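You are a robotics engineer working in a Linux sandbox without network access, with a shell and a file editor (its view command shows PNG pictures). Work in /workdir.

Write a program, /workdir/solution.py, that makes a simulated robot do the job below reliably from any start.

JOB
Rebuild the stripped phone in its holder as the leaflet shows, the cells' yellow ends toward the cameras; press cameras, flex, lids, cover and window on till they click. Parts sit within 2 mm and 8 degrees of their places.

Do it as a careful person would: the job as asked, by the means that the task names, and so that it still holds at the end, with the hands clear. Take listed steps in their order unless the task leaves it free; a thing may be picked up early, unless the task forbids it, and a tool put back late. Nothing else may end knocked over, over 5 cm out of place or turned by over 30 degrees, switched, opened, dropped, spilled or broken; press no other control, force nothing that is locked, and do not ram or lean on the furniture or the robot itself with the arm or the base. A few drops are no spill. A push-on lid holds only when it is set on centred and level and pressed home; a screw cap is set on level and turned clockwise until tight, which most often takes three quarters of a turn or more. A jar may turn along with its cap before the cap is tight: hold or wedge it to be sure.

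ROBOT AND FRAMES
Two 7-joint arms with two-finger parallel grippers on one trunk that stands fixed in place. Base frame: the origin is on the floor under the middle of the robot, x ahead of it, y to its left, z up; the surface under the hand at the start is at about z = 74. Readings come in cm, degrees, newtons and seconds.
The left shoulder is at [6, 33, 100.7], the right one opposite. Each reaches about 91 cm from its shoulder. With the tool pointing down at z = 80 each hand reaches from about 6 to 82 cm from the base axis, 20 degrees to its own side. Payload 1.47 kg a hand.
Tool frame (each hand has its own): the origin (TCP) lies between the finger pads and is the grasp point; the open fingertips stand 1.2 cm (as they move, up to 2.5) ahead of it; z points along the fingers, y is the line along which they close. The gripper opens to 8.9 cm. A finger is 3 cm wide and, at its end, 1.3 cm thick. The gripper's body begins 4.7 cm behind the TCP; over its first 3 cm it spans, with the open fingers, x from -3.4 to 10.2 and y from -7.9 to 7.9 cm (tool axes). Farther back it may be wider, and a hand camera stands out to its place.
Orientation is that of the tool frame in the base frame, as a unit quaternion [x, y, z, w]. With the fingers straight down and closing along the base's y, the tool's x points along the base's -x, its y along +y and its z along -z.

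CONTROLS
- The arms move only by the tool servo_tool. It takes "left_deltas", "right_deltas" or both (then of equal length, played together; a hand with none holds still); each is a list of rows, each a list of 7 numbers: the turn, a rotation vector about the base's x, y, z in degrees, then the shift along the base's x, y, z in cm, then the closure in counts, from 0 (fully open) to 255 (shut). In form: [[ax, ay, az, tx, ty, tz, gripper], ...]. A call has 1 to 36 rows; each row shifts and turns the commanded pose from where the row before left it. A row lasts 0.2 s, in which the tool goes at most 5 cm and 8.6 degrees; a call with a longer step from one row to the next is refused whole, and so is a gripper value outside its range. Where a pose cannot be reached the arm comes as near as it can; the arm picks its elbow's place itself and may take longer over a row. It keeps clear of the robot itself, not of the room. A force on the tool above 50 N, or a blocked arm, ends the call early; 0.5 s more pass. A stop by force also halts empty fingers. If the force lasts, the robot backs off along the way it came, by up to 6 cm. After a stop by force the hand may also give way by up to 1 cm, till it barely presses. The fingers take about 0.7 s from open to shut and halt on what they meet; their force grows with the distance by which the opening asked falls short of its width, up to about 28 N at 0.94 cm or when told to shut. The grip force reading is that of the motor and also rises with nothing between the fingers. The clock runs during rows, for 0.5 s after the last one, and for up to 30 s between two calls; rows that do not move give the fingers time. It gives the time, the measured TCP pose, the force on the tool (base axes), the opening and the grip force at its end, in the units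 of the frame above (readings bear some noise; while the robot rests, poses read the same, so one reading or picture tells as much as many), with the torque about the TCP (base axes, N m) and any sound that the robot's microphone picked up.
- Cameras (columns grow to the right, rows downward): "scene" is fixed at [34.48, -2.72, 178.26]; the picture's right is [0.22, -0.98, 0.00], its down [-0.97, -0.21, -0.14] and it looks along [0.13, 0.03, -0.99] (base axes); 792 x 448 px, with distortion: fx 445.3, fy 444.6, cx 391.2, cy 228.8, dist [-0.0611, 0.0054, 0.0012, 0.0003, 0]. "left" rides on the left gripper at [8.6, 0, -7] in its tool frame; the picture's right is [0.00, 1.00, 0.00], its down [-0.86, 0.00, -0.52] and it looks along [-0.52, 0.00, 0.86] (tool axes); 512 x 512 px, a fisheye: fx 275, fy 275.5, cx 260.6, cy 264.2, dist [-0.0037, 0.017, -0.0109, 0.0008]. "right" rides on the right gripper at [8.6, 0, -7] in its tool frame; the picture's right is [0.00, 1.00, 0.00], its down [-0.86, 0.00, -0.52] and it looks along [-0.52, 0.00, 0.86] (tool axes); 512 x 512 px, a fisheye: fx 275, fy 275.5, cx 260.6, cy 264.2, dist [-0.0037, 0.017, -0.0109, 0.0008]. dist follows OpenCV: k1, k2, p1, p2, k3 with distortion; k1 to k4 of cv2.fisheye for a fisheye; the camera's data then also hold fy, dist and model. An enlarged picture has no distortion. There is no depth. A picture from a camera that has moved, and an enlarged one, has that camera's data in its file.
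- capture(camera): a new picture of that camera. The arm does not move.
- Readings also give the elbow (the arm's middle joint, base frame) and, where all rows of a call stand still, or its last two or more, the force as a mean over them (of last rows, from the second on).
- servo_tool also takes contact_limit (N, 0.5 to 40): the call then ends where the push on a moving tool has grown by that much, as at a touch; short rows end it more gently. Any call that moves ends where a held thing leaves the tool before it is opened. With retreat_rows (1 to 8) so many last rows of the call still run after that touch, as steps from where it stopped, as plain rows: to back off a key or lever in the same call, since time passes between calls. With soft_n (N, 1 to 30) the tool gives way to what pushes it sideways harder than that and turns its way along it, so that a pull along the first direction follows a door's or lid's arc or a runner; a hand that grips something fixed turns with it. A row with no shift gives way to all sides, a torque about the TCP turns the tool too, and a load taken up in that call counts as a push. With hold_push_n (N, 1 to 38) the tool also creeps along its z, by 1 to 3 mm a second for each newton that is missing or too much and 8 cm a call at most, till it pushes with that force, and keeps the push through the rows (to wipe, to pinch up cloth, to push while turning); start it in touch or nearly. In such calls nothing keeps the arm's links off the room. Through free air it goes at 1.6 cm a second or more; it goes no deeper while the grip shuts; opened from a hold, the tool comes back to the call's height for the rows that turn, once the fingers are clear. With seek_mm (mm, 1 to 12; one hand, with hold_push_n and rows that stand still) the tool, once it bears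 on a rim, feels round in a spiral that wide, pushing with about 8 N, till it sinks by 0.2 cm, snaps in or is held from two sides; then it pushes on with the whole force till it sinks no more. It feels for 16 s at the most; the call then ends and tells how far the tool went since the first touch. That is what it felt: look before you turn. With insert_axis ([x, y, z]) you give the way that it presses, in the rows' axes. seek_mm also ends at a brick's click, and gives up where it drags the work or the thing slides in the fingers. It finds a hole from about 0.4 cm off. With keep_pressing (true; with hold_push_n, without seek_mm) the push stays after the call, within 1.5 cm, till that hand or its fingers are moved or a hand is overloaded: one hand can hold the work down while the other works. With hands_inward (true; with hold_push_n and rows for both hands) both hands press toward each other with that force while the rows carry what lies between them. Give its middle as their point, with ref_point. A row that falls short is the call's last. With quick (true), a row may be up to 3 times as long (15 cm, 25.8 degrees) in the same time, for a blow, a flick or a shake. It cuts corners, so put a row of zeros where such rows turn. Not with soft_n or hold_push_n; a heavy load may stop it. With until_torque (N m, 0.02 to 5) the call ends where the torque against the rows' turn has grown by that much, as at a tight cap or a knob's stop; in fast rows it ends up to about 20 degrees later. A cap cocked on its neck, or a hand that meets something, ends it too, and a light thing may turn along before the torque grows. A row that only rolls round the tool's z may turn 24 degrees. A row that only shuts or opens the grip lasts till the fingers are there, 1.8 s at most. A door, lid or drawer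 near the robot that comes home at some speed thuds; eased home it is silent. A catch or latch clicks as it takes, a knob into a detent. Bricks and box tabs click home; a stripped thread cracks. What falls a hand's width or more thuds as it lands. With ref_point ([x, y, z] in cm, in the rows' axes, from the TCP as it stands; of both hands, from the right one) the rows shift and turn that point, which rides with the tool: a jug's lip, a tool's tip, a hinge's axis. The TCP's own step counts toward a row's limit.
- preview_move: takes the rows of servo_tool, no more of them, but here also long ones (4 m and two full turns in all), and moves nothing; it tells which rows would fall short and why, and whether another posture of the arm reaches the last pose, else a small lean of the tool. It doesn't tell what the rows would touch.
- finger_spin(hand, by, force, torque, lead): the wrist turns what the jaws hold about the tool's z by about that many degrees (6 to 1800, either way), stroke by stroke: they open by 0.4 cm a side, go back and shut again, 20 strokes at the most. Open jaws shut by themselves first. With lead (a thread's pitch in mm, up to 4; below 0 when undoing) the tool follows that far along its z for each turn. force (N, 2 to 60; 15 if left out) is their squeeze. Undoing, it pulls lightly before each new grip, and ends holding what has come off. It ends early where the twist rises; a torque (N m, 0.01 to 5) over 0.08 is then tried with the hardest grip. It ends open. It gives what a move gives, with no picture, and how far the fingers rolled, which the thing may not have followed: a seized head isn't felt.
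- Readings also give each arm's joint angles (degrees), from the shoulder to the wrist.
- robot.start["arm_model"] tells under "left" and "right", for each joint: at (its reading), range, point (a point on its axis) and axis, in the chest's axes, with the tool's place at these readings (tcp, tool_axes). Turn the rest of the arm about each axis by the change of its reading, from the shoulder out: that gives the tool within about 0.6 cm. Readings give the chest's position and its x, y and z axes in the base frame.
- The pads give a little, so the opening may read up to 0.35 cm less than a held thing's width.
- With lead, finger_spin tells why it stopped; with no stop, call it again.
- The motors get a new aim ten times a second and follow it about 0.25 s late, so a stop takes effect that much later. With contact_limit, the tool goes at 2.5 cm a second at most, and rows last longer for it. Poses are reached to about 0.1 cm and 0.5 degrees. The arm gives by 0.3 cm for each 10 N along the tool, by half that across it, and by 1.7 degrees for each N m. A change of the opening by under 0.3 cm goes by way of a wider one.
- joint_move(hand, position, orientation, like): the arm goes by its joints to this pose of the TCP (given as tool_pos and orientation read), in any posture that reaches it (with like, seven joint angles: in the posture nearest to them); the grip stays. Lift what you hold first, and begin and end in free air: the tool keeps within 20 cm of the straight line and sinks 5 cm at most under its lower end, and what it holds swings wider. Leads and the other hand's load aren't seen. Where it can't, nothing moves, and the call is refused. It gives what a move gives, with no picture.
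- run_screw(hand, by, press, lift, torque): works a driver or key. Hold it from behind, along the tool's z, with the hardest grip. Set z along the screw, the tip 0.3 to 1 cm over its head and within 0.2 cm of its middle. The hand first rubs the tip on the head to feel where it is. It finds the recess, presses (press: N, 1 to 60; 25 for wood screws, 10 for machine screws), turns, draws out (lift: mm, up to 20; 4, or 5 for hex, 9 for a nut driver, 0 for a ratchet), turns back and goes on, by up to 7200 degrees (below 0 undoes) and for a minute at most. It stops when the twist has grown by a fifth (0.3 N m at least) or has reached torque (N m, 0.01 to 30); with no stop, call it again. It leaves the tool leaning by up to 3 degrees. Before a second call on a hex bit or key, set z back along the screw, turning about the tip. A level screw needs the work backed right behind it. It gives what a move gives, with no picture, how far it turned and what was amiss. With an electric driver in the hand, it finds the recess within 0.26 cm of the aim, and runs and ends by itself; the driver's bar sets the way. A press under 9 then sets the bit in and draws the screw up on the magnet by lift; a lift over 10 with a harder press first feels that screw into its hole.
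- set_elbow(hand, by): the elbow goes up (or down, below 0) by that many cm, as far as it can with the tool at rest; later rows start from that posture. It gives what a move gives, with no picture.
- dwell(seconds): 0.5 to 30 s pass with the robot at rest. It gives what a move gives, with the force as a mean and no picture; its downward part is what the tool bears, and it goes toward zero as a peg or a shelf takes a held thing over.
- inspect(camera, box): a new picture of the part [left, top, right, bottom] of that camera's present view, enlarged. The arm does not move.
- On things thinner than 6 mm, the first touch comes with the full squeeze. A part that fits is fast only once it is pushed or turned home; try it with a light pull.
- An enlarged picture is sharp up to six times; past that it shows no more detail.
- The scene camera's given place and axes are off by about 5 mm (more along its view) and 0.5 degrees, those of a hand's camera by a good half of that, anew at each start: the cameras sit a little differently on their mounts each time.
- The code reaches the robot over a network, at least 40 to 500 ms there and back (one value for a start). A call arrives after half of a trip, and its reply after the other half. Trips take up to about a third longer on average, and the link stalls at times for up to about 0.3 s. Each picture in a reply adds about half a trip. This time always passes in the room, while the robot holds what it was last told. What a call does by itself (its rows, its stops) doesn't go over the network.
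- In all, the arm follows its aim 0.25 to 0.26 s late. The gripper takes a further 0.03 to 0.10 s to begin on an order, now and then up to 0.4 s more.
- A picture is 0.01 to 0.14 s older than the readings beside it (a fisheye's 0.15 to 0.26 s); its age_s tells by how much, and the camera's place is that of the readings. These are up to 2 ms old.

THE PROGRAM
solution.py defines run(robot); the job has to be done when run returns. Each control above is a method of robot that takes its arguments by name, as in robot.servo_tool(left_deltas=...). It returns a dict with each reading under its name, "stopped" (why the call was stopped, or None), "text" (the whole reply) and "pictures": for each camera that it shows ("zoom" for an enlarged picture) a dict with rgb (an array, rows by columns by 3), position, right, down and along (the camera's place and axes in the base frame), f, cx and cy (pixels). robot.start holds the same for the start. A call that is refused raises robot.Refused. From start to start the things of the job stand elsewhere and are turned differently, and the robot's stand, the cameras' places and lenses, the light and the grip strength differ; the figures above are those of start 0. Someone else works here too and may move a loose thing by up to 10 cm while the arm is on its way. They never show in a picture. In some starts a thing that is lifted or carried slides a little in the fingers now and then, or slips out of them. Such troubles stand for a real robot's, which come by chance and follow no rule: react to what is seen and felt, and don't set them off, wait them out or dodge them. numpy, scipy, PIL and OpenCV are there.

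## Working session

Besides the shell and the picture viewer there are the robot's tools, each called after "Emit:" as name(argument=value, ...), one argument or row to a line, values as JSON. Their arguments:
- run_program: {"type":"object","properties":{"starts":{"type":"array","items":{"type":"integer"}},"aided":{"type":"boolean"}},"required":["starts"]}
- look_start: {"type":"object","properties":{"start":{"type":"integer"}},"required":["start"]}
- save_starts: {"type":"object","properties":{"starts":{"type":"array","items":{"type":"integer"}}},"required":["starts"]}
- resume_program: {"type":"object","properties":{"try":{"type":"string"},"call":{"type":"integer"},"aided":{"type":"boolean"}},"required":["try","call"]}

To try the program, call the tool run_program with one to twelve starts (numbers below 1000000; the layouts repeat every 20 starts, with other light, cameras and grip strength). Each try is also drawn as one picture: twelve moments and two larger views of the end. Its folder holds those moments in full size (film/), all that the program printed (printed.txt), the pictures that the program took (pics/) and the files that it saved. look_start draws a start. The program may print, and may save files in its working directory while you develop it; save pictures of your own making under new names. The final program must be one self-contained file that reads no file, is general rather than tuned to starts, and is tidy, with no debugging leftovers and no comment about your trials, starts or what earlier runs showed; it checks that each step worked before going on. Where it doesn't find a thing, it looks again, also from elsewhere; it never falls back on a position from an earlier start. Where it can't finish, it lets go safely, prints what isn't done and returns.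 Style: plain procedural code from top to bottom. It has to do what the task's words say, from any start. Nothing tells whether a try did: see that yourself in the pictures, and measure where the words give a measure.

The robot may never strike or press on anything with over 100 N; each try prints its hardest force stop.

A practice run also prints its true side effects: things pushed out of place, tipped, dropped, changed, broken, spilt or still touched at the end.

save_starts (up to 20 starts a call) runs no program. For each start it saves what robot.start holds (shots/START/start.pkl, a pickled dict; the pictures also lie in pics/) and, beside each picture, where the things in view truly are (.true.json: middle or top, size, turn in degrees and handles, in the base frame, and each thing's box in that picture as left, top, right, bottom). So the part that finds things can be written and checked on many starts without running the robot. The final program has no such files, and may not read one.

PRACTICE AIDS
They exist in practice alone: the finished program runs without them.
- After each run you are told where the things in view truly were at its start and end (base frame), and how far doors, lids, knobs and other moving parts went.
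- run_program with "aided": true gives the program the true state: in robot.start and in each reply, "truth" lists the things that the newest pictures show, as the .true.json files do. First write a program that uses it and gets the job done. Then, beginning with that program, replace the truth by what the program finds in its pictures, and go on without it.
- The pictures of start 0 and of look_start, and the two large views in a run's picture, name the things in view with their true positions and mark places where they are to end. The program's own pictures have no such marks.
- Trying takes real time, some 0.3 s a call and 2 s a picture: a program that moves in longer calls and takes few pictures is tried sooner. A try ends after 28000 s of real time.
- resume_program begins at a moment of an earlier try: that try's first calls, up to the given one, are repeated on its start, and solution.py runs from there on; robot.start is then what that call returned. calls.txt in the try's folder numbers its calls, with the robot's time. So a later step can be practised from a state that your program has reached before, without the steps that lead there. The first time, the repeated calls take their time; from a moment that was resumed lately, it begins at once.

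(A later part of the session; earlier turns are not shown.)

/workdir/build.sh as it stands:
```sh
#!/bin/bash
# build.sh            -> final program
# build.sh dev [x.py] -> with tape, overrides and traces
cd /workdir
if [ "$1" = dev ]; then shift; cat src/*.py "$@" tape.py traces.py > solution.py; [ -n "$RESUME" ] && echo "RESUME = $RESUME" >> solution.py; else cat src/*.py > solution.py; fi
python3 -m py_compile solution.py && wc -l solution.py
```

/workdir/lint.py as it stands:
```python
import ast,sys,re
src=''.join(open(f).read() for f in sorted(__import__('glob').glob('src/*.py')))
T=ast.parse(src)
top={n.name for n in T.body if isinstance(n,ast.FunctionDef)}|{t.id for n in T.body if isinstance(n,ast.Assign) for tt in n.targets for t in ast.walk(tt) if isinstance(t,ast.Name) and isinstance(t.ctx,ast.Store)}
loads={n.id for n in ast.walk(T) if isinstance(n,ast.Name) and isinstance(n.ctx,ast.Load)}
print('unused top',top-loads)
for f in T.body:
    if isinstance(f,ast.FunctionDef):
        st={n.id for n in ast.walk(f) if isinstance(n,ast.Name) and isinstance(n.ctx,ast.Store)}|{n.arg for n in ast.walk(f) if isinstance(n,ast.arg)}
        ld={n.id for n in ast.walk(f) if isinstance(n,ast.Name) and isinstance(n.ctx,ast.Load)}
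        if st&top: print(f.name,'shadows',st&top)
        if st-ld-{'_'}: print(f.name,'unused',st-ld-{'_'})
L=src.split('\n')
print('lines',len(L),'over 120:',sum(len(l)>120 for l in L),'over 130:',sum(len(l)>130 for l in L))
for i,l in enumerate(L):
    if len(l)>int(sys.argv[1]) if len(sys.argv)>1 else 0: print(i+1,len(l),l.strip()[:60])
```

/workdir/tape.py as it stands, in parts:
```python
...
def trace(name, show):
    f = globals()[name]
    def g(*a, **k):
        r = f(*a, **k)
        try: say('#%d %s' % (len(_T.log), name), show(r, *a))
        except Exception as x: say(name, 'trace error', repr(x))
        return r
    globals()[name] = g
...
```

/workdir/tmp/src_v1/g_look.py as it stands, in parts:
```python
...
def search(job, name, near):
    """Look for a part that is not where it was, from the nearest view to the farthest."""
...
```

Emit:
run_program(
  starts=[60,65,63,66,67,69],
  aided=true,
)

```text
start 60: the program ran to its end; ended at 1876 s after 1028 calls; force stops 0; side effects: none; picture: runs/041_start60/film.png
truly, at the start (base frame, cm): battery cell middle [50.4, -20.3, 74.3], turned 76.0 degrees; battery cell middle [48.6, 17.2, 74.3], turned -134.0 degrees; earpiece middle [73.3, -13.8, 74.3], turned -9.0 degrees; main board middle [66.1, 20.4, 74.3], turned 138.0 degrees; usb board middle [54.8, 19.4, 74.3], turned 140.0 degrees; loudspeaker middle [40.8, 0.5, 74.3], turned 135.0 degrees; vibration motor middle [43.1, -14.0, 74.3], turned 133.0 degrees; wide camera middle [57.1, -13.8, 74.4], turned -172.0 degrees; zoom camera middle [43.9, 24.8, 74.4], turned 138.0 degrees; flex bridge middle [63.3, -12.5, 74.3], turned 46.0 degrees; copper shield lid middle [41.0, 1.7, 74.6], turned -139.0 degrees;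 speaker lid middle [49.4, 9.0, 74.2], turned 138.0 degrees; teal back cover middle [64.5, -28.8, 74.5], turned 87.0 degrees; camera window middle [72.6, -19.9, 74.2], turned 155.0 degrees; end guide middle [41.8, 42.5, 75.1], turned -87.0 degrees; end guide middle [48.0, 42.6, 75.1], turned -94.0 degrees
truly, at the end (base frame, cm): battery cell middle [52.6, 1.4, 76.9], turned -90.0 degrees; battery cell middle [52.6, -1.3, 76.9], turned -90.0 degrees; main board middle [56.9, -0.9, 76.9], turned -91.0 degrees; usb board middle [48.5, 0.2, 76.9], turned -90.0 degrees; loudspeaker middle [48.5, -1.8, 76.9], turned 90.0 degrees; vibration motor middle [48.3, 2.0, 76.9], turned 175.0 degrees; wide camera middle [58.7, 1.8, 77.0], turned 90.0 degrees; zoom camera middle [57.0, 1.8, 77.0], turned 178.0 degrees; flex bridge middle [52.5, 0.0, 77.1], turned 90.0 degrees; copper shield lid middle [57.1, -1.2, 77.1], turned -91.0 degrees; speaker lid middle [48.5, -1.8, 77.1], turned -90.0 degrees; teal back cover middle [53.5, 0.0, 77.1], turned -90.0 degrees; camera window middle [58.0, 1.8, 77.6], turned 90.0 degrees; laminating mould middle [48.0, 62.5, 76.6], turned -90.0 degrees; end guide middle [41.8, 42.5, 75.1], turned -87.0 degrees; end guide middle [48.0, 42.6, 75.1], turned -94.0 degrees
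cpu 338 calls 1028 t 1876

start 65: the program ran to its end; ended at 1634 s after 1005 calls; force stops 0; side effects: none; picture: runs/041_start65/film.png
truly, at the start (base frame, cm): battery cell middle [32.1, 29.3, 74.3], turned 58.0 degrees; battery cell middle [55.6, 12.2, 74.3], turned -67.0 degrees; earpiece middle [25.8, -10.9, 74.3], turned 9.0 degrees; main board middle [42.0, 20.2, 74.3], turned -164.0 degrees; usb board middle [30.7, 8.9, 74.3], turned -53.0 degrees; loudspeaker middle [44.0, 9.8, 74.3], turned -143.0 degrees; vibration motor middle [28.1, 21.2, 74.3], turned -93.0 degrees; wide camera middle [60.5, -5.9, 74.4], turned -7.0 degrees; zoom camera middle [32.0, 16.7, 74.4], turned -144.0 degrees; flex bridge middle [45.3, -15.8, 74.3], turned -114.0 degrees; copper shield lid middle [55.4, -11.2, 74.2], turned -16.0 degrees; speaker lid middle [42.3, 26.5, 74.2], turned 9.0 degrees; teal back cover middle [33.6, -18.9, 74.5], turned 5.0 degrees; camera window middle [62.9, 0.2, 74.2], turned 63.0 degrees; end guide middle [26.8, 42.5, 75.1], turned -87.0 degrees; end guide middle [33.0, 42.6, 75.1], turned -94.0 degrees
truly, at the end (base frame, cm): battery cell middle [37.6, -1.4, 76.9], turned -90.0 degrees; battery cell middle [37.6, 1.4, 76.9], turned -90.0 degrees; earpiece middle [44.1, -0.2, 76.9], turned -90.0 degrees; main board middle [42.0, -0.9, 76.9], turned -90.0 degrees; usb board middle [33.5, 0.2, 76.9], turned -90.0 degrees; loudspeaker middle [33.4, -1.8, 76.9], turned -90.0 degrees; vibration motor middle [33.3, 2.0, 76.9], turned -89.0 degrees; wide camera middle [43.7, 1.8, 77.0], turned -91.0 degrees; zoom camera middle [42.0, 1.8, 77.0], turned -90.0 degrees; flex bridge middle [37.5, 0.0, 77.1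], turned -90.0 degrees; copper shield lid middle [42.2, -1.2, 77.1], turned -90.0 degrees; speaker lid middle [33.4, -1.8, 77.1], turned -90.0 degrees; teal back cover middle [38.5, 0.0, 77.1], turned -90.0 degrees; camera window middle [42.9, 1.9, 77.6], turned 90.0 degrees; laminating mould middle [33.0, 62.5, 76.6], turned -90.0 degrees; end guide middle [33.0, 42.6, 75.1], turned -94.0 degrees
cpu 316 calls 1005 t 1634

start 63: the program ran to its end; ended at 1639 s after 947 calls; force stops 0; side effects: none; picture: runs/041_start63/film.png
truly, at the start (base frame, cm): battery cell middle [39.6, 10.3, 74.3], turned -26.0 degrees; battery cell middle [70.2, 19.6, 74.3], turned 175.0 degrees; earpiece middle [58.0, 9.8, 74.3], turned 116.0 degrees; main board middle [35.1, -1.2, 74.3], turned -137.0 degrees; usb board middle [33.9, -29.3, 74.3], turned 150.0 degrees; loudspeaker middle [54.6, 11.6, 74.3], turned 162.0 degrees; vibration motor middle [37.0, -12.5, 74.3], turned 6.0 degrees; front camera middle [69.4, 2.2, 74.3], turned -97.0 degrees; wide camera middle [69.4, 8.7, 74.4], turned 9.0 degrees; zoom camera middle [43.2, 3.8, 74.4], turned 137.0 degrees; flex bridge middle [69.7, -14.8, 74.3], turned 21.0 degrees; copper shield lid middle [61.8, 11.9, 74.2], turned 13.0 degrees; speaker lid middle [73.8, 9.1, 74.2], turned 91.0 degrees; teal back cover middle [55.0, -27.9, 74.5], turned -107.0 degrees; camera window middle [43.6, -17.1, 74.2], turned 117.0 degrees; end guide middle [43.0, 37.6, 75.1], turned -94.0 degrees
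truly, at the end (base frame, cm): battery cell middle [47.5, -6.4, 76.9], turned -90.0 degrees; battery cell middle [47.6, -3.6, 76.9], turned -90.0 degrees; earpiece middle [54.1, -5.2, 76.9], turned 91.0 degrees; main board middle [52.0, -5.9, 76.9], turned -90.0 degrees; usb board middle [43.4, -4.8, 76.9], turned -90.0 degrees; loudspeaker middle [43.5, -6.8, 76.9], turned -90.0 degrees; vibration motor middle [43.3, -3.0, 76.9], turned 48.0 degrees; wide camera middle [53.8, -3.2, 77.0], turned -90.0 degrees; zoom camera middle [52.1, -3.2, 77.0], turned 90.0 degrees; flex bridge middle [47.5, -5.0, 77.1], turned -90.0 degrees; copper shield lid middle [52.2, -6.2, 77.1], turned 90.0 degrees; speaker lid middle [43.5, -6.8, 77.1], turned -90.0 degrees; teal back cover middle [48.5, -5.0, 77.1], turned -90.0 degrees; camera window middle [52.9, -3.2, 77.6], turned 90.0 degrees; laminating mould middle [43.0, 57.5, 76.6], turned -90.0 degrees; end guide middle [36.8, 37.5, 75.1], turned -87.0 degrees
cpu 279 calls 947 t 1638

start 66: the program ran to its end; ended at 1815 s after 965 calls; force stops 0; side effects: none; picture: runs/041_start66/film.png
truly, at the start (base frame, cm): battery cell middle [41.3, 19.5, 74.3], turned 40.0 degrees; battery cell middle [52.9, 5.0, 74.3], turned 4.0 degrees; earpiece middle [47.9, 7.9, 74.3], turned -76.0 degrees; main board middle [48.8, 13.5, 74.3], turned 176.0 degrees; usb board middle [41.9, -22.5, 74.3], turned 170.0 degrees; loudspeaker middle [51.9, -24.1, 74.3], turned -114.0 degrees; front camera middle [46.5, 3.1, 74.3], turned -178.0 degrees; wide camera middle [36.9, -0.1, 74.4], turned -124.0 degrees; zoom camera middle [51.2, 17.0, 74.4], turned 177.0 degrees; flex bridge middle [58.9, -26.9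, 74.3], turned 114.0 degrees; copper shield lid middle [50.7, 25.7, 74.2], turned -58.0 degrees; speaker lid middle [52.1, -7.6, 74.8], turned 178.0 degrees; teal back cover middle [38.6, -35.3, 74.5], turned -39.0 degrees; camera window middle [62.7, 7.4, 74.2], turned -59.0 degrees; parts rest middle [58.5, -10.0, 74.5], turned -90.0 degrees; end guide middle [44.2, 32.5, 75.1], turned -88.0 degrees
truly, at the end (base frame, cm): battery cell middle [42.6, -11.4, 76.9], turned -90.0 degrees; battery cell middle [42.6, -8.6, 76.9], turned -90.0 degrees; earpiece middle [49.1, -10.2, 76.9], turned -91.0 degrees; main board middle [46.9, -10.9, 76.9], turned -90.0 degrees; usb board middle [38.5, -9.8, 76.9], turned -90.0 degrees; loudspeaker middle [38.5, -11.8, 76.9], turned -90.0 degrees; front camera middle [49.1, -12.0, 76.9], turned -90.0 degrees; wide camera middle [48.8, -8.2, 77.0], turned 1.0 degrees; zoom camera middle [47.1, -8.2, 77.0], turned 90.0 degrees; flex bridge middle [42.5, -10.0, 77.1], turned -90.0 degrees; copper shield lid middle [47.1, -11.2, 77.1], turned -90.0 degrees; speaker lid middle [38.5, -11.8, 77.1], turned -90.0 degrees; teal back cover middle [43.5, -10.0, 77.1], turned -90.0 degrees; camera window middle [48.0, -8.2, 77.6], turned 90.0 degrees; laminating mould middle [38.0, 52.5, 76.6], turned -90.0 degrees; bare display middle [56.3, 60.5, 75.2], turned -88.0 degrees
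cpu 258 calls 965 t 1815

start 67: the program ran to its end; ended at 2061 s after 1067 calls; force stops 0; side effects: none; picture: runs/041_start67/film.png
truly, at the start (base frame, cm): battery cell middle [31.5, -31.3, 74.3], turned -97.0 degrees; battery cell middle [47.8, 10.5, 74.3], turned 113.0 degrees; earpiece middle [28.3, 6.6, 74.3], turned 168.0 degrees; main board middle [32.0, 20.9, 74.3], turned 14.0 degrees; usb board middle [46.1, -20.1, 74.3], turned -136.0 degrees; loudspeaker middle [37.2, -25.2, 74.3], turned -57.0 degrees; vibration motor middle [27.5, -38.7, 74.3], turned 33.0 degrees; front camera middle [31.5, 13.5, 74.3], turned 98.0 degrees; wide camera middle [59.1, 3.0, 74.4], turned 103.0 degrees; zoom camera middle [51.7, 4.4, 74.4], turned -133.0 degrees; flex bridge middle [58.5, -23.4, 74.3], turned -155.0 degrees; copper shield lid middle [51.0, -21.3, 74.2], turned 18.0 degrees; speaker lid middle [59.5, 14.7, 74.2], turned 139.0 degrees; teal back cover middle [44.8, -37.4, 74.5], turned -134.0 degrees; camera window middle [31.7, -6.2, 75.4], turned 134.0 degrees; thumb nut middle [53.0, 27.7, 74.8], turned 90.0 degrees
truly, at the end (base frame, cm): battery cell middle [37.5, -11.4, 76.9], turned -90.0 degrees; battery cell middle [37.6, -8.6, 76.9], turned -91.0 degrees; earpiece middle [44.1, -10.2, 76.9], turned -90.0 degrees; main board middle [42.0, -10.9, 76.9], turned -90.0 degrees; usb board middle [33.5, -9.8, 76.9], turned -90.0 degrees; loudspeaker middle [33.4, -11.8, 76.9], turned -91.0 degrees; front camera middle [44.1, -12.0, 76.9], turned 89.0 degrees; wide camera middle [43.8, -8.2, 77.0], turned -179.0 degrees; zoom camera middle [42.1, -8.2, 77.0], turned -179.0 degrees; flex bridge middle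 [37.5, -10.0, 77.1], turned 90.0 degrees; copper shield lid middle [42.2, -11.2, 77.1], turned 90.0 degrees; speaker lid middle [33.4, -11.8, 77.1], turned -91.0 degrees; teal back cover middle [38.5, -10.0, 77.1], turned -90.0 degrees; camera window middle [42.9, -8.2, 77.6], turned -90.0 degrees; laminating mould middle [33.0, 52.5, 76.6], turned -90.0 degrees; bare display middle [51.3, 60.5, 75.2], turned -88.0 degrees
cpu 349 calls 1067 t 2061

start 69: the program ran to its end; ended at 1886 s after 1047 calls; force stops 0; side effects: none; picture: runs/041_start69/film.png
truly, at the start (base frame, cm): battery cell middle [59.1, 10.1, 74.3], turned 53.0 degrees; battery cell middle [37.6, -17.7, 74.3], turned 8.0 degrees; earpiece middle [35.6, -24.2, 74.3], turned 115.0 degrees; main board middle [53.5, 2.0, 74.3], turned 8.0 degrees; usb board middle [40.5, -24.0, 74.3], turned 67.0 degrees; loudspeaker middle [42.2, -2.2, 74.3], turned 141.0 degrees; vibration motor middle [35.1, -7.5, 74.3], turned -153.0 degrees; wide camera middle [45.0, 10.1, 74.4], turned -11.0 degrees; zoom camera middle [42.0, 4.8, 74.4], turned 128.0 degrees; flex bridge middle [42.2, -31.4, 74.3], turned -87.0 degrees; copper shield lid middle [42.0, -41.4, 74.7], turned 118.0 degrees; speaker lid middle [56.8, -11.8, 75.1], turned 103.0 degrees; teal back cover middle [49.1, -40.3, 74.5], turned -107.0 degrees; camera window middle [54.3, -26.2, 74.2], turned -164.0 degrees; end guide middle [43.0, 27.6, 75.1], turned -94.0 degrees; end guide middle [36.8, 27.5, 75.1], turned -87.0 degrees
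truly, at the end (base frame, cm): battery cell middle [47.6, -13.6, 76.9], turned -90.0 degrees; battery cell middle [47.6, -16.4, 76.9], turned -90.0 degrees; earpiece middle [54.1, -15.2, 76.9], turned -90.0 degrees; main board middle [52.0, -15.9, 76.9], turned -90.0 degrees; usb board middle [43.5, -14.8, 76.9], turned -90.0 degrees; loudspeaker middle [43.5, -16.8, 76.9], turned 89.0 degrees; vibration motor middle [43.3, -13.0, 76.9], turned 168.0 degrees; wide camera middle [53.8, -13.2, 77.0], turned 89.0 degrees; zoom camera middle [52.1, -13.2, 77.0], turned 91.0 degrees; flex bridge middle [47.5, -15.0, 77.1], turned -90.0 degrees; copper shield lid middle [52.2, -16.2, 77.1], turned 90.0 degrees; speaker lid middle [43.5, -16.8, 77.1], turned 90.0 degrees; teal back cover middle [48.5, -15.0, 77.1], turned -90.0 degrees; camera window middle [53.0, -13.2, 77.6], turned -90.0 degrees; laminating mould middle [43.0, 47.5, 76.6], turned -90.0 degrees; parts rest middle [63.8, -15.0, 74.5], turned -92.0 degrees
cpu 318 calls 1047 t 1886
```

```bash
cd /workdir && cat > ex12.py <<'EOF'
import sys,re,glob
for d in sorted(glob.glob('runs/%s_start*'%sys.argv[1])):
    out=[]; on=False
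    for l in open(d+'/trace.txt'):
        l=re.sub(r'\s+',' ',l.strip()); w=l.split()
        if len(w)<2: continue
        if w[1]=='STATE': on=True
        if not on: continue
        if w[1]=='DROP': out.append('\n  '+w[0]+' DROP')
        elif 'RECOVERED' in l: out.append('NOT' if 'NOT' in l else 'ok')
        elif w[1]=='measure':
            m=re.search(r'measure (\S+) (.*?) \[.*? t(\S+) (\S+)',l); t=re.search(r't(\d+)$',l); out.append('|NO' if m[1]=='False' else '|%s t%.0f%s(%s)'%(''.join(x[0] for x in m[2].split()),float(m[3]),'F'*(m[4]=='flat'),t and t[1]))
        elif w[1]=='take': out.append('take'+('!' if 'None w' in l else '')+('R' if 'lean 65' in l else '')+w[0])
        elif w[1] in('push','press','lay_down'): out.append(w[1][:4])
        elif 'left the tool' in l: out.append('slip')
        elif 'limit' in l: out.append('FORCE')
    print('==',d[5:],' '.join(out))
EOF
python3 ex12.py 041; cp -r src tmp/src_041
```

```text
== 041_start60 take#651 lay_ |c t0F(0) takeR#674 |cud t0F(180) ok take#707 
  #710 DROP |cud t15(165) take#727 lay_ |cud t0F(180) takeR#753 |c t0F(0) ok |c t0F(0) takeR#792 |cud t0F(180) ok take#825 
  #828 DROP |cud t5(164) pres |c t2(167) take!#859 |cud t13(167) push |NO |cud t3(177) take#896 lay_ |NO |cud t0F(180) takeR#926 |NO |c t0F(0) take#961 pres pres pres |w t0F(0) take#1006 pres
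== 041_start63 take#539 lay_ |c t0F(0) takeR#564 slip |c t0F(0) takeR#597 |cud t0F(180) ok take#631 
  #634 DROP |cud t11(167) push |cud t3(177) take#675 lay_ |cud t0F(180) takeR#707 |c t0F(0) ok |c t0F(0) takeR#752 |cud t0F(180) ok take#786 
  #790 DROP |cud t6(173) take#814 lay_ |NO |cud t0F(180) takeR#844 |NO |c t0F(0) take#879 pres pres pres |w t0F(0) take#924 pres
== 041_start65 take#517 lay_ |c t0F(0) takeR#540 |cud t0F(180) ok take#582 
  #586 DROP |cud t14(166) push |cud t4(175) take#621 lay_ |cud t0F(180) takeR#653 |c t0F(0) ok |c t0F(0) takeR#699 |cud t0F(180) ok take#734 
  #738 DROP |c t14(165) push |NO |c t0F(168) take#782 lay_ |NO |cud t0F(180) take#816 lay_ |NO |cud t0F(180) takeR#850 |NO |c t0F(0) take#888 pres pres pres |w t0F(0) take#933 pres
== 041_start66 take#585 lay_ |c t0F(0) takeR#608 |cud t0F(180) ok take#644 
  #647 DROP |cud t13(167) take#670 lay_ |cud t0F(180) takeR#701 |c t0F(0) ok |c t0F(0) takeR#750 |cud t0F(180) ok take#786 
  #789 DROP |cud t10(170) push |NO |cud t2(177) take#826 lay_ |NO |cud t0F(180) takeR#860 |NO |c t0F(0) take#897 pres pres pres |w t0F(0) take#941 pres
== 041_start67 take#557 slip lay_ |c t0F(0) take#583 lay_ |c t0F(0) takeR#612 |cud t0F(180) ok take#651 
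  #656 DROP |cud t3(165) pres |cud t11(168) push |cud t0F(180) take#707 lay_ |cud t0F(180) takeR#738 |c t0F(0) ok |c t0F(0) takeR#789 |cud t0F(180) ok take#826 
  #829 DROP |cud t24(167) push |NO |c t0F(168) take#873 lay_ |NO |cud t0F(180) take#901 slip lay_ |NO |cud t0F(180) take#933 lay_ |NO |cud t0F(180) takeR#967 |NO |c t0F(0) take#1004 pres pres pres |w t0F(0) take#1046 pres
== 041_start69 take#585 lay_ |c t0F(0) takeR#610 |cud t0F(180) ok take#643 
  #646 DROP |c t6(172) take#665 lay_ |cud t0F(180) take#691 lay_ |cud t0F(180) takeR#720 |cud t0F(180) take#753 lay_ |cud t0F(180) takeR#787 |c t0F(0) ok |c t0F(0) takeR#836 |cud t0F(180) ok take#873 
  #877 DROP |cud t12(167) push |NO |cud t0F(178) take#916 lay_ |NO |cud t0F(180) takeR#950 |NO |c t0F(0) take#987 pres pres pres |w t0F(0) take#1024 pres
```

```bash
cd /workdir && export OMP_NUM_THREADS=1 && ./build.sh dev && python3 lint.py 120 | head; du -sh runs; df -h . | tail -1
```

```text
2216 solution.py
unused top {'run'}
lines 2120 over 120: 0 over 130: 0
8.8G	runs
/dev/vda        252G   11G   71G  14% /
```

Emit:
run_program(
  starts=[222,223,224,225,226,227,228,229,230,231,232,233],
)

```text
start 222: the program ran to its end; ended at 1514 s after 795 calls; force stops 0; side effects: none; picture: runs/042_start222/film.png
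truly, at the start (base frame, cm): battery cell middle [32.6, -5.9, 74.3], turned 158.0 degrees; battery cell middle [54.2, 9.7, 74.3], turned 156.0 degrees; earpiece middle [42.7, -19.9, 74.3], turned -108.0 degrees; main board middle [36.5, 8.0, 74.3], turned 42.0 degrees; usb board middle [49.4, -19.2, 74.3], turned -86.0 degrees; loudspeaker middle [39.1, -19.8, 74.3], turned 69.0 degrees; vibration motor middle [54.7, -5.8, 74.3], turned 47.0 degrees; front camera middle [58.3, -23.0, 74.3], turned -33.0 degrees; wide camera middle [36.9, 3.2, 74.4], turned 42.0 degrees; zoom camera middle [61.4, 12.6, 74.4], turned 102.0 degrees; flex bridge middle [33.8, -34.6, 74.3], turned -29.0 degrees; speaker lid middle [58.9, -16.9, 75.3], turned 64.0 degrees; teal back cover middle [47.1, -33.1, 74.8], turned 80.0 degrees; end guide middle [44.2, 32.5, 75.1], turned -88.0 degrees; end guide middle [38.0, 32.6, 75.1], turned -94.0 degrees; end guide middle [50.4, 32.5, 75.1], turned -92.0 degrees
truly, at the end (base frame, cm): battery cell middle [42.6, -11.4, 76.9], turned -90.0 degrees; battery cell middle [42.5, -8.6, 76.9], turned -90.0 degrees; earpiece middle [49.1, -10.2, 76.9], turned -91.0 degrees; main board middle [46.9, -10.9, 76.9], turned -90.0 degrees; usb board middle [38.5, -9.8, 76.9], turned -90.0 degrees; loudspeaker middle [38.5, -11.8, 76.9], turned 90.0 degrees; vibration motor middle [38.3, -8.0, 76.9], turned 79.0 degrees; wide camera middle [48.8, -8.2, 77.0], turned -90.0 degrees; zoom camera middle [47.1, -8.2, 77.0], turned 1.0 degrees; flex bridge middle [42.5, -10.0, 77.1], turned -90.0 degrees; speaker lid middle [38.5, -11.8, 77.1], turned 90.0 degrees; teal back cover middle [43.5, -10.0, 77.1], turned -90.0 degrees; camera window middle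 [48.0, -8.2, 77.6], turned -90.0 degrees; laminating mould middle [38.0, 52.5, 76.6], turned -90.0 degrees; bare display middle [56.3, 60.5, 75.2], turned -88.0 degrees; cover glass middle [56.3, 51.5, 75.2], turned -92.0 degrees
cpu 133 calls 795 t 1514

start 223: the program ran to its end; ended at 950 s after 644 calls; force stops 0; side effects: none; picture: runs/042_start223/film.png
truly, at the start (base frame, cm): battery cell middle [39.6, 10.3, 74.3], turned -26.0 degrees; battery cell middle [70.2, 19.6, 74.3], turned 175.0 degrees; earpiece middle [58.0, 9.8, 74.3], turned 116.0 degrees; main board middle [35.1, -1.2, 74.3], turned -137.0 degrees; usb board middle [33.9, -29.3, 74.3], turned 150.0 degrees; loudspeaker middle [54.6, 11.6, 74.3], turned 162.0 degrees; vibration motor middle [37.0, -12.5, 74.3], turned 6.0 degrees; front camera middle [69.4, 2.2, 74.3], turned -97.0 degrees; wide camera middle [69.4, 8.7, 74.4], turned 9.0 degrees; zoom camera middle [43.2, 3.8, 74.4], turned 137.0 degrees; flex bridge middle [69.7, -14.8, 74.3], turned 21.0 degrees; copper shield lid middle [61.8, 11.9, 74.2], turned 13.0 degrees; speaker lid middle [73.8, 9.1, 74.2], turned 91.0 degrees; teal back cover middle [55.0, -27.9, 74.5], turned -107.0 degrees; camera window middle [43.6, -17.1, 74.2], turned 117.0 degrees; end guide middle [49.2, 37.5, 75.1], turned -88.0 degrees
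truly, at the end (base frame, cm): battery cell middle [47.6, -3.6, 76.9], turned -90.0 degrees; battery cell middle [47.5, -6.4, 76.9], turned -90.0 degrees; earpiece middle [54.1, -5.2, 76.9], turned 89.0 degrees; main board middle [51.9, -5.9, 76.9], turned -90.0 degrees; usb board middle [43.5, -4.9, 76.9], turned -90.0 degrees; loudspeaker middle [43.4, -6.8, 76.9], turned -90.0 degrees; vibration motor middle [43.3, -3.0, 76.9], turned 39.0 degrees; wide camera middle [53.8, -3.2, 77.0], turned -90.0 degrees; zoom camera middle [52.1, -3.2, 77.0], turned 92.0 degrees; flex bridge middle [47.5, -5.0, 77.1], turned -90.0 degrees; copper shield lid middle [52.1, -6.2, 77.1], turned 90.0 degrees; speaker lid middle [43.4, -6.8, 77.1], turned -90.0 degrees; teal back cover middle [48.5, -5.0, 77.1], turned -89.0 degrees; camera window middle [52.9, -3.1, 77.6], turned 90.0 degrees; laminating mould middle [43.0, 57.5, 76.6], turned -90.0 degrees; end guide middle [36.8, 37.5, 75.1], turned -87.0 degrees
cpu 104 calls 644 t 950

start 224: the program ran to its end; ended at 1125 s after 604 calls; force stops 0; side effects: none; picture: runs/042_start224/film.png
truly, at the start (base frame, cm): battery cell middle [38.7, 11.7, 74.3], turned -6.0 degrees; battery cell middle [46.5, 11.7, 74.3], turned 147.0 degrees; earpiece middle [39.6, -13.8, 74.3], turned -166.0 degrees; main board middle [46.5, -17.7, 74.3], turned -167.0 degrees; usb board middle [25.1, -13.9, 74.3], turned 101.0 degrees; loudspeaker middle [24.7, -2.4, 74.3], turned 93.0 degrees; vibration motor middle [32.6, -20.4, 74.3], turned 69.0 degrees; front camera middle [33.9, 6.5, 74.3], turned -25.0 degrees; wide camera middle [25.3, 7.4, 74.4], turned -5.0 degrees; zoom camera middle [54.1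, 17.7, 74.4], turned 175.0 degrees; flex bridge middle [58.1, -16.8, 74.3], turned 84.0 degrees; copper shield lid middle [35.2, 17.3, 74.2], turned -10.0 degrees; speaker lid middle [51.9, -21.0, 74.2], turned -81.0 degrees; teal back cover middle [32.2, -32.3, 74.5], turned 120.0 degrees; camera window middle [34.3, -16.0, 74.2], turned 25.0 degrees; parts rest middle [53.5, -5.0, 74.5], turned -90.0 degrees
truly, at the end (base frame, cm): battery cell middle [37.6, -6.4, 76.9], turned -90.0 degrees; battery cell middle [37.5, -3.6, 76.9], turned -91.0 degrees; earpiece middle [44.1, -5.2, 76.9], turned -90.0 degrees; main board middle [42.0, -5.9, 76.9], turned -90.0 degrees; usb board middle [33.5, -4.8, 76.9], turned -90.0 degrees; loudspeaker middle [33.4, -6.8, 76.9], turned 90.0 degrees; vibration motor middle [33.3, -3.0, 76.9], turned 22.0 degrees; front camera middle [44.0, -7.1, 76.9], turned 0.0 degrees; wide camera middle [43.7, -3.2, 77.0], turned 90.0 degrees; zoom camera middle [42.1, -3.2, 77.0], turned 90.0 degrees; flex bridge middle [37.5, -5.0, 77.1], turned -90.0 degrees; copper shield lid middle [42.2, -6.2, 77.1], turned 90.0 degrees; speaker lid middle [33.4, -6.8, 77.1], turned -90.0 degrees; teal back cover middle [38.5, -5.0, 77.1], turned -90.0 degrees; camera window middle [43.0, -3.2, 77.6], turned 90.0 degrees; laminating mould middle [33.0, 57.5, 76.6], turned -90.0 degrees
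cpu 98 calls 604 t 1124

start 225: the program ran to its end; ended at 854 s after 574 calls; force stops 0; side effects: none; picture: runs/042_start225/film.png
truly, at the start (base frame, cm): battery cell middle [32.1, 29.3, 74.3], turned 58.0 degrees; battery cell middle [55.6, 12.2, 74.3], turned -67.0 degrees; earpiece middle [25.8, -10.9, 74.3], turned 9.0 degrees; main board middle [42.0, 20.2, 74.3], turned -165.0 degrees; usb board middle [30.7, 8.9, 74.3], turned -53.0 degrees; loudspeaker middle [44.0, 9.8, 74.3], turned -143.0 degrees; vibration motor middle [28.1, 21.2, 74.3], turned -93.0 degrees; front camera middle [61.1, 7.4, 74.3], turned -6.0 degrees; wide camera middle [60.5, -6.0, 74.4], turned -7.0 degrees; zoom camera middle [32.0, 16.7, 74.4], turned -144.0 degrees; flex bridge middle [45.3, -15.8, 74.3], turned -114.0 degrees; copper shield lid middle [55.4, -11.3, 74.2], turned -16.0 degrees; speaker lid middle [42.3, 26.5, 74.2], turned 9.0 degrees; teal back cover middle [33.6, -18.9, 74.5], turned 5.0 degrees; camera window middle [62.9, 0.1, 74.2], turned 63.0 degrees; end guide middle [39.2, 42.5, 75.1], turned -88.0 degrees
truly, at the end (base frame, cm): battery cell middle [37.5, -1.4, 76.9], turned -90.0 degrees; battery cell middle [37.6, 1.4, 76.9], turned -90.0 degrees; main board middle [42.0, -1.0, 76.9], turned -90.0 degrees; usb board middle [33.5, 0.2, 76.9], turned -90.0 degrees; loudspeaker middle [33.5, -1.9, 76.9], turned -90.0 degrees; vibration motor middle [33.3, 2.0, 76.9], turned -86.0 degrees; front camera middle [44.1, -2.0, 76.9], turned -91.0 degrees; wide camera middle [43.7, 1.8, 77.0], turned -90.0 degrees; zoom camera middle [42.0, 1.8, 77.0], turned -91.0 degrees; flex bridge middle [37.5, 0.0, 77.1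], turned -90.0 degrees; copper shield lid middle [42.2, -1.3, 77.1], turned -91.0 degrees; speaker lid middle [33.5, -1.9, 77.1], turned -91.0 degrees; teal back cover middle [38.5, 0.0, 77.1], turned -90.0 degrees; camera window middle [43.0, 1.8, 77.6], turned 90.0 degrees; laminating mould middle [33.0, 62.5, 76.6], turned -90.0 degrees; end guide middle [33.0, 42.5, 75.1], turned -94.0 degrees
cpu 97 calls 574 t 854

start 226: the program ran to its end; ended at 1068 s after 721 calls; force stops 0; side effects: none; picture: runs/042_start226/film.png
truly, at the start (base frame, cm): battery cell middle [41.3, 19.5, 74.3], turned 40.0 degrees; battery cell middle [52.9, 4.9, 74.3], turned 4.0 degrees; earpiece middle [47.9, 7.8, 74.3], turned -76.0 degrees; main board middle [48.9, 13.4, 74.3], turned 176.0 degrees; usb board middle [41.9, -22.5, 74.3], turned 170.0 degrees; loudspeaker middle [51.9, -24.1, 74.3], turned -114.0 degrees; vibration motor middle [64.5, -14.9, 74.3], turned -37.0 degrees; front camera middle [46.5, 3.1, 74.3], turned -178.0 degrees; wide camera middle [36.9, -0.1, 74.4], turned -124.0 degrees; zoom camera middle [51.2, 17.0, 74.4], turned 177.0 degrees; flex bridge middle [58.9, -26.9, 74.3], turned 114.0 degrees; copper shield lid middle [50.7, 25.6, 74.2], turned -58.0 degrees; speaker lid middle [52.1, -7.6, 74.8], turned 178.0 degrees; teal back cover middle [38.6, -35.3, 74.5], turned -39.0 degrees; camera window middle [62.7, 7.4, 74.2], turned -59.0 degrees; end guide middle [44.2, 32.5, 75.1], turned -88.0 degrees
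truly, at the end (base frame, cm): battery cell middle [42.5, -8.6, 76.9], turned -90.0 degrees; battery cell middle [42.6, -11.4, 76.9], turned -90.0 degrees; earpiece middle [49.1, -10.2, 76.9], turned -90.0 degrees; main board middle [47.0, -11.0, 76.9], turned -90.0 degrees; usb board middle [38.5, -9.9, 76.9], turned -90.0 degrees; loudspeaker middle [38.5, -11.8, 76.9], turned -90.0 degrees; vibration motor middle [38.3, -8.0, 76.9], turned -119.0 degrees; front camera middle [49.0, -12.1, 76.9], turned -89.0 degrees; wide camera middle [48.7, -8.2, 77.0], turned 0.0 degrees; zoom camera middle [47.0, -8.2, 77.0], turned 92.0 degrees; flex bridge middle [42.5, -10.0, 77.1], turned -90.0 degrees; copper shield lid middle [47.2, -11.3, 77.1], turned -90.0 degrees; speaker lid middle [38.5, -11.8, 77.1], turned -90.0 degrees; teal back cover middle [43.5, -10.0, 77.1], turned -90.0 degrees; camera window middle [47.9, -8.2, 77.6], turned -90.0 degrees; laminating mould middle [38.0, 52.5, 76.6], turned -90.0 degrees
cpu 141 calls 721 t 1068

start 227: the program ran to its end; ended at 1069 s after 659 calls; force stops 0; side effects: none; picture: runs/042_start227/film.png
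truly, at the start (base frame, cm): battery cell middle [31.5, -31.3, 74.3], turned -97.0 degrees; battery cell middle [47.8, 10.5, 74.3], turned 113.0 degrees; earpiece middle [28.3, 6.6, 74.3], turned 168.0 degrees; main board middle [32.0, 20.9, 74.3], turned 14.0 degrees; usb board middle [46.1, -20.1, 74.3], turned -136.0 degrees; loudspeaker middle [37.2, -25.2, 74.3], turned -57.0 degrees; vibration motor middle [27.5, -38.7, 74.3], turned 33.0 degrees; front camera middle [31.5, 13.5, 74.3], turned 98.0 degrees; wide camera middle [59.1, 3.0, 74.4], turned 103.0 degrees; zoom camera middle [51.7, 4.4, 74.4], turned -133.0 degrees; flex bridge middle [58.5, -23.4, 74.3], turned -155.0 degrees; copper shield lid middle [51.0, -21.3, 74.2], turned 18.0 degrees; speaker lid middle [59.5, 14.7, 74.2], turned 139.0 degrees; teal back cover middle [44.8, -37.4, 74.5], turned -134.0 degrees; camera window middle [31.7, -6.2, 75.4], turned 134.0 degrees; thumb nut middle [53.0, 27.7, 74.8], turned 90.0 degrees
truly, at the end (base frame, cm): battery cell middle [37.6, -8.6, 76.9], turned -90.0 degrees; battery cell middle [37.6, -11.4, 76.9], turned -90.0 degrees; earpiece middle [44.1, -10.2, 76.9], turned 90.0 degrees; main board middle [41.9, -11.0, 76.9], turned -90.0 degrees; usb board middle [33.5, -9.9, 76.9], turned -90.0 degrees; loudspeaker middle [33.5, -11.9, 76.9], turned -90.0 degrees; vibration motor middle [33.3, -7.9, 76.9], turned 56.0 degrees; front camera middle [44.1, -12.0, 76.9], turned 0.0 degrees; wide camera middle [43.8, -8.2, 77.0], turned 180.0 degrees; zoom camera middle [42.1, -8.2, 77.0], turned 179.0 degrees; flex bridge middle [37.5, -10.0, 77.1], turned 90.0 degrees; copper shield lid middle [42.1, -11.3, 77.1], turned 90.0 degrees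; speaker lid middle [33.5, -11.9, 77.1], turned -90.0 degrees; teal back cover middle [38.5, -10.0, 77.1], turned -90.0 degrees; camera window middle [43.0, -8.2, 77.6], turned 90.0 degrees; laminating mould middle [33.0, 52.5, 76.6], turned -90.0 degrees
cpu 106 calls 659 t 1069

start 228: the program ran to its end; ended at 907 s after 669 calls; force stops 0; side effects: none; picture: runs/042_start228/film.png
truly, at the start (base frame, cm): battery cell middle [26.3, 3.1, 74.3], turned 31.0 degrees; battery cell middle [45.6, 18.9, 74.3], turned 95.0 degrees; earpiece middle [56.9, 7.6, 74.3], turned -21.0 degrees; main board middle [43.2, 10.9, 74.3], turned 50.0 degrees; usb board middle [28.3, 17.7, 74.3], turned 99.0 degrees; loudspeaker middle [61.5, -0.2, 74.3], turned -93.0 degrees; vibration motor middle [28.0, -13.8, 74.3], turned -98.0 degrees; front camera middle [26.3, 25.3, 74.3], turned 8.0 degrees; wide camera middle [35.3, 4.8, 74.4], turned -17.0 degrees; zoom camera middle [40.3, 3.9, 74.4], turned 83.0 degrees; flex bridge middle [28.5, -30.7, 74.3], turned 123.0 degrees; copper shield lid middle [25.7, -4.1, 74.2], turned -13.0 degrees; speaker lid middle [57.2, -19.7, 74.2], turned -80.0 degrees; teal back cover middle [41.1, -24.9, 74.5], turned -50.0 degrees; camera window middle [34.4, 16.1, 74.2], turned 169.0 degrees; parts rest middle [53.5, -5.0, 74.5], turned -90.0 degrees
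truly, at the end (base frame, cm): battery cell middle [37.6, -6.3, 76.9], turned -90.0 degrees; battery cell middle [37.6, -3.6, 76.9], turned -90.0 degrees; main board middle [42.0, -5.9, 76.9], turned -90.0 degrees; usb board middle [33.4, -4.8, 76.9], turned -90.0 degrees; loudspeaker middle [33.4, -6.8, 76.9], turned 90.0 degrees; vibration motor middle [33.3, -3.0, 76.9], turned -56.0 degrees; front camera middle [44.1, -7.0, 76.9], turned -1.0 degrees; wide camera middle [43.8, -3.2, 77.0], turned 180.0 degrees; zoom camera middle [42.1, -3.2, 77.0], turned -1.0 degrees; flex bridge middle [37.5, -5.0, 77.1], turned 90.0 degrees; copper shield lid middle [42.2, -6.2, 77.1], turned 89.0 degrees; speaker lid middle [33.4, -6.8, 77.1], turned -90.0 degrees; teal back cover middle [38.5, -5.0, 77.1], turned -90.0 degrees; camera window middle [42.9, -3.2, 77.6], turned -90.0 degrees; laminating mould middle [33.0, 57.5, 76.6], turned -90.0 degrees; cover glass middle [51.3, 56.5, 75.2], turned -92.0 degrees
cpu 107 calls 669 t 906

start 229: the program ran to its end; ended at 986 s after 600 calls; force stops 0; side effects: none; picture: runs/042_start229/film.png
truly, at the start (base frame, cm): battery cell middle [59.1, 10.1, 74.3], turned 53.0 degrees; battery cell middle [37.6, -17.7, 74.3], turned 8.0 degrees; earpiece middle [35.6, -24.2, 74.3], turned 115.0 degrees; main board middle [53.5, 2.0, 74.3], turned 8.0 degrees; usb board middle [40.5, -24.0, 74.3], turned 67.0 degrees; loudspeaker middle [42.2, -2.2, 74.3], turned 141.0 degrees; vibration motor middle [35.1, -7.5, 74.3], turned -153.0 degrees; front camera middle [67.4, -3.8, 74.3], turned 143.0 degrees; wide camera middle [45.0, 10.1, 74.4], turned -11.0 degrees; zoom camera middle [42.0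, 4.8, 74.4], turned 128.0 degrees; flex bridge middle [42.2, -31.4, 74.3], turned -87.0 degrees; copper shield lid middle [42.0, -41.4, 74.7], turned 118.0 degrees; speaker lid middle [56.8, -11.8, 75.1], turned 103.0 degrees; teal back cover middle [49.1, -40.3, 74.5], turned -107.0 degrees; camera window middle [54.3, -26.2, 74.2], turned -164.0 degrees; end guide middle [43.0, 27.6, 75.1], turned -94.0 degrees
truly, at the end (base frame, cm): battery cell middle [47.6, -13.6, 76.9], turned -90.0 degrees; battery cell middle [47.6, -16.4, 76.9], turned -90.0 degrees; earpiece middle [54.1, -15.2, 76.9], turned -90.0 degrees; main board middle [52.0, -15.9, 76.9], turned -90.0 degrees; usb board middle [43.5, -14.9, 76.9], turned -90.0 degrees; loudspeaker middle [43.5, -16.8, 76.9], turned 90.0 degrees; vibration motor middle [43.3, -13.0, 76.9], turned 169.0 degrees; wide camera middle [53.8, -13.2, 77.0], turned 90.0 degrees; zoom camera middle [52.1, -13.2, 77.0], turned 90.0 degrees; flex bridge middle [47.5, -15.0, 77.1], turned -90.0 degrees; copper shield lid middle [52.2, -16.2, 77.1], turned 90.0 degrees; speaker lid middle [43.5, -16.8, 77.1], turned 90.0 degrees; teal back cover middle [48.5, -15.0, 77.1], turned -90.0 degrees; camera window middle [53.0, -13.2, 77.6], turned -91.0 degrees; laminating mould middle [43.0, 47.5, 76.6], turned -90.0 degrees; parts rest middle [63.5, -15.0, 74.5], turned -90.0 degrees
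cpu 100 calls 600 t 986

start 230: the program ran to its end; ended at 1050 s after 639 calls; force stops 0; side effects: none; picture: runs/042_start230/film.png
truly, at the start (base frame, cm): battery cell middle [35.1, -21.8, 74.3], turned -180.0 degrees; battery cell middle [37.7, 11.1, 74.3], turned 112.0 degrees; earpiece middle [37.4, 20.8, 74.3], turned 18.0 degrees; main board middle [55.4, 19.5, 74.3], turned -39.0 degrees; usb board middle [32.4, -15.3, 74.3], turned 135.0 degrees; loudspeaker middle [31.4, 3.7, 74.3], turned -88.0 degrees; vibration motor middle [46.5, 17.4, 74.3], turned -50.0 degrees; front camera middle [32.5, -5.1, 74.3], turned 46.0 degrees; wide camera middle [42.0, 1.6, 74.4], turned -99.0 degrees; zoom camera middle [43.1, 7.3, 74.4], turned -9.0 degrees; flex bridge middle [49.9, -17.0, 74.9], turned -174.0 degrees; copper shield lid middle [29.8, -20.3, 74.2], turned -106.0 degrees; speaker lid middle [50.1, -18.6, 74.2], turned -12.0 degrees; teal back cover middle [47.8, -30.0, 74.5], turned -132.0 degrees; camera window middle [57.9, -37.4, 74.2], turned 164.0 degrees; end guide middle [44.2, 32.5, 75.1], turned -88.0 degrees
truly, at the end (base frame, cm): battery cell middle [42.5, -8.6, 76.9], turned -90.0 degrees; battery cell middle [42.6, -11.4, 76.9], turned -90.0 degrees; earpiece middle [49.1, -10.2, 76.9], turned 90.0 degrees; main board middle [46.9, -11.0, 76.9], turned -90.0 degrees; usb board middle [38.4, -9.8, 76.9], turned -90.0 degrees; loudspeaker middle [38.4, -11.8, 76.9], turned -90.0 degrees; vibration motor middle [38.3, -8.0, 76.9], turned -54.0 degrees; front camera middle [49.1, -12.0, 76.9], turned 91.0 degrees; wide camera middle [48.8, -8.2, 77.0], turned 88.0 degrees; zoom camera middle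 [47.1, -8.2, 77.0], turned -180.0 degrees; flex bridge middle [42.5, -10.0, 77.1], turned 90.0 degrees; copper shield lid middle [47.1, -11.3, 77.1], turned -90.0 degrees; speaker lid middle [38.4, -11.8, 77.1], turned 90.0 degrees; teal back cover middle [43.5, -10.0, 77.1], turned -90.0 degrees; camera window middle [48.0, -8.2, 77.6], turned 90.0 degrees; laminating mould middle [38.0, 52.5, 76.6], turned -90.0 degrees
cpu 109 calls 639 t 1050

start 231: the program ran to its end; ended at 1027 s after 606 calls; force stops 0; side effects: none; picture: runs/042_start231/film.png
truly, at the start (base frame, cm): battery cell middle [24.1, -11.7, 74.3], turned 170.0 degrees; battery cell middle [48.4, 6.6, 74.3], turned 92.0 degrees; earpiece middle [62.2, -1.6, 74.3], turned 135.0 degrees; main board middle [33.8, 4.1, 74.3], turned -10.0 degrees; usb board middle [40.7, 7.6, 74.3], turned -102.0 degrees; loudspeaker middle [45.1, -17.7, 74.3], turned -37.0 degrees; vibration motor middle [60.2, 5.1, 74.3], turned -116.0 degrees; front camera middle [49.5, 20.7, 74.3], turned 158.0 degrees; wide camera middle [26.0, -3.3, 74.4], turned -79.0 degrees; zoom camera middle [36.5, 16.3, 74.4], turned -98.0 degrees; flex bridge middle [33.5, -19.2, 74.3], turned -173.0 degrees; copper shield lid middle [45.2, -10.6, 74.9], turned -83.0 degrees; speaker lid middle [50.5, -19.3, 74.2], turned 158.0 degrees; teal back cover middle [32.2, -32.3, 74.5], turned -17.0 degrees; camera window middle [41.3, 21.8, 74.2], turned -137.0 degrees; parts rest middle [53.5, -5.0, 74.5], turned -90.0 degrees
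truly, at the end (base frame, cm): battery cell middle [37.5, -6.4, 76.9], turned -90.0 degrees; battery cell middle [37.6, -3.6, 76.9], turned -90.0 degrees; earpiece middle [44.1, -5.2, 76.9], turned 89.0 degrees; main board middle [42.0, -5.9, 76.9], turned -90.0 degrees; usb board middle [33.5, -4.9, 76.9], turned -90.0 degrees; loudspeaker middle [33.4, -6.8, 76.9], turned -90.0 degrees; wide camera middle [43.8, -3.2, 77.0], turned 89.0 degrees; zoom camera middle [42.1, -3.2, 77.0], turned 180.0 degrees; flex bridge middle [37.5, -5.0, 77.1], turned 90.0 degrees; copper shield lid middle [42.2, -6.2, 77.1], turned 90.0 degrees; speaker lid middle [33.4, -6.8, 77.1], turned -89.0 degrees; teal back cover middle [38.5, -5.0, 77.1], turned -90.0 degrees; camera window middle [43.0, -3.2, 77.6], turned -89.0 degrees; laminating mould middle [33.0, 57.5, 76.6], turned -90.0 degrees; cover glass middle [51.3, 56.5, 75.2], turned -92.0 degrees; bare display middle [51.3, 65.5, 75.2], turned -88.0 degrees
cpu 100 calls 606 t 1026

start 232: the program ran to its end; ended at 1117 s after 679 calls; force stops 0; side effects: none; picture: runs/042_start232/film.png
truly, at the start (base frame, cm): battery cell middle [36.0, 26.7, 74.3], turned -107.0 degrees; battery cell middle [34.4, 6.3, 74.3], turned -145.0 degrees; earpiece middle [40.4, 18.1, 74.3], turned -77.0 degrees; main board middle [35.4, -13.9, 74.3], turned 116.0 degrees; usb board middle [51.7, -18.5, 74.3], turned 32.0 degrees; loudspeaker middle [58.4, -16.1, 74.3], turned -101.0 degrees; vibration motor middle [43.6, -16.4, 74.3], turned -95.0 degrees; front camera middle [51.1, 21.4, 74.3], turned 35.0 degrees; wide camera middle [49.5, 7.6, 74.4], turned -27.0 degrees; zoom camera middle [50.2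, 12.5, 74.4], turned 103.0 degrees; flex bridge middle [50.0, -24.9, 74.3], turned -135.0 degrees; copper shield lid middle [36.8, 24.4, 74.6], turned 90.0 degrees; speaker lid middle [44.4, -17.8, 74.5], turned 8.0 degrees; teal back cover middle [51.4, -35.0, 74.5], turned 73.0 degrees; camera window middle [35.9, -27.7, 74.2], turned 82.0 degrees; end guide middle [44.2, 37.5, 75.1], turned -88.0 degrees
truly, at the end (base frame, cm): battery cell middle [42.6, -3.6, 76.9], turned -90.0 degrees; battery cell middle [42.6, -6.4, 76.9], turned -90.0 degrees; earpiece middle [49.1, -5.2, 76.9], turned -90.0 degrees; main board middle [47.0, -5.9, 76.9], turned -90.0 degrees; usb board middle [38.4, -4.8, 76.9], turned -90.0 degrees; loudspeaker middle [38.5, -6.9, 76.9], turned 90.0 degrees; vibration motor middle [38.3, -3.0, 76.9], turned -123.0 degrees; front camera middle [49.1, -7.0, 76.9], turned 91.0 degrees; wide camera middle [48.8, -3.2, 77.0], turned 90.0 degrees; zoom camera middle [47.1, -3.2, 77.0], turned 0.0 degrees; flex bridge middle [42.5, -5.0, 77.1], turned -90.0 degrees; copper shield lid middle [47.2, -6.2, 77.1], turned -90.0 degrees; speaker lid middle [38.5, -6.9, 77.1], turned -90.0 degrees; teal back cover middle [43.5, -5.0, 77.1], turned -90.0 degrees; camera window middle [48.0, -3.2, 77.6], turned -90.0 degrees; laminating mould middle [38.0, 57.5, 76.6], turned -90.0 degrees
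cpu 138 calls 679 t 1117

start 233: the program ran to its end; ended at 985 s after 599 calls; force stops 0; side effects: none; picture: runs/042_start233/film.png
truly, at the start (base frame, cm): battery cell middle [26.7, 25.4, 74.3], turned -85.0 degrees; battery cell middle [24.5, 2.1, 74.3], turned 52.0 degrees; earpiece middle [51.7, 5.4, 74.3], turned 105.0 degrees; main board middle [35.6, -18.4, 74.3], turned 22.0 degrees; usb board middle [34.9, 13.3, 74.6], turned -9.0 degrees; loudspeaker middle [39.1, 7.4, 74.3], turned 134.0 degrees; vibration motor middle [47.9, 4.7, 74.3], turned -117.0 degrees; front camera middle [43.9, 21.9, 74.3], turned 97.0 degrees; wide camera middle [39.4, 25.6, 74.4], turned -135.0 degrees; zoom camera middle [43.4, 3.3, 74.4], turned -31.0 degrees; flex bridge middle [50.4, 11.8, 74.3], turned -25.0 degrees; copper shield lid middle [60.2, 2.3, 74.2], turned -159.0 degrees; speaker lid middle [33.2, 12.8, 74.2], turned 81.0 degrees; teal back cover middle [49.8, -28.7, 74.5], turned 15.0 degrees; camera window middle [45.0, 17.2, 74.2], turned -160.0 degrees; end guide middle [39.2, 37.5, 75.1], turned -88.0 degrees
truly, at the end (base frame, cm): battery cell middle [37.6, -6.4, 76.9], turned -90.0 degrees; battery cell middle [37.5, -3.6, 76.9], turned -90.0 degrees; earpiece middle [44.1, -5.2, 76.9], turned 90.0 degrees; main board middle [42.0, -6.0, 76.9], turned -90.0 degrees; usb board middle [33.5, -4.8, 76.9], turned -90.0 degrees; loudspeaker middle [33.4, -6.8, 76.9], turned 90.0 degrees; vibration motor middle [33.3, -3.0, 76.9], turned -115.0 degrees; wide camera middle [43.8, -3.2, 77.0], turned 88.0 degrees; zoom camera middle [42.1, -3.2, 77.0], turned -179.0 degrees; flex bridge middle [37.5, -5.0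, 77.1], turned 90.0 degrees; copper shield lid middle [42.2, -6.3, 77.1], turned -91.0 degrees; speaker lid middle [33.4, -6.8, 77.1], turned 91.0 degrees; teal back cover middle [38.5, -5.0, 77.1], turned -90.0 degrees; camera window middle [43.0, -3.2, 77.6], turned -90.0 degrees; laminating mould middle [33.0, 57.5, 76.6], turned -90.0 degrees; cover glass middle [51.3, 56.5, 75.2], turned -92.0 degrees
cpu 105 calls 599 t 985
```

```bash
cd /workdir && python3 summ.py 042
```

```text
042_start222 ok 15 cpu 133 calls 795 t 1514 |  #106 aside speaker; #117 takefail cover; #155 aside flex; #686 aside cover
042_start223 ok 15 cpu 104 calls 644 t 950 |  #403 drag [-5.43; #593 drag [-0.2
042_start224 ok 15 cpu 98 calls 604 t 1124 |  
042_start225 ok 15 cpu 97 calls 574 t 854 |  
042_start226 ok 15 cpu 141 calls 721 t 1068 |  #83 aside speaker; #438 aside flex; #650 slip; #658 search window; #658 aside window; #681 aside window
042_start227 ok 15 cpu 106 calls 659 t 1069 |  #91 aside window; #401 drag [-5.18
042_start228 ok 15 cpu 107 calls 669 t 906 |  #331 takefail wide
042_start229 ok 15 cpu 100 calls 600 t 986 |  #90 aside speaker; #109 aside copper
042_start230 ok 15 cpu 109 calls 639 t 1050 |  #95 aside flex
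042_start231 ok 15 cpu 100 calls 606 t 1026 |  #84 aside copper
042_start232 ok 15 cpu 138 calls 679 t 1117 |  #107 aside copper; #129 aside speaker; #310 takefail zoom; #340 slip; #345 search zoom
042_start233 ok 15 cpu 105 calls 599 t 985 |  #88 aside usb; #368 drag [-5.25
```

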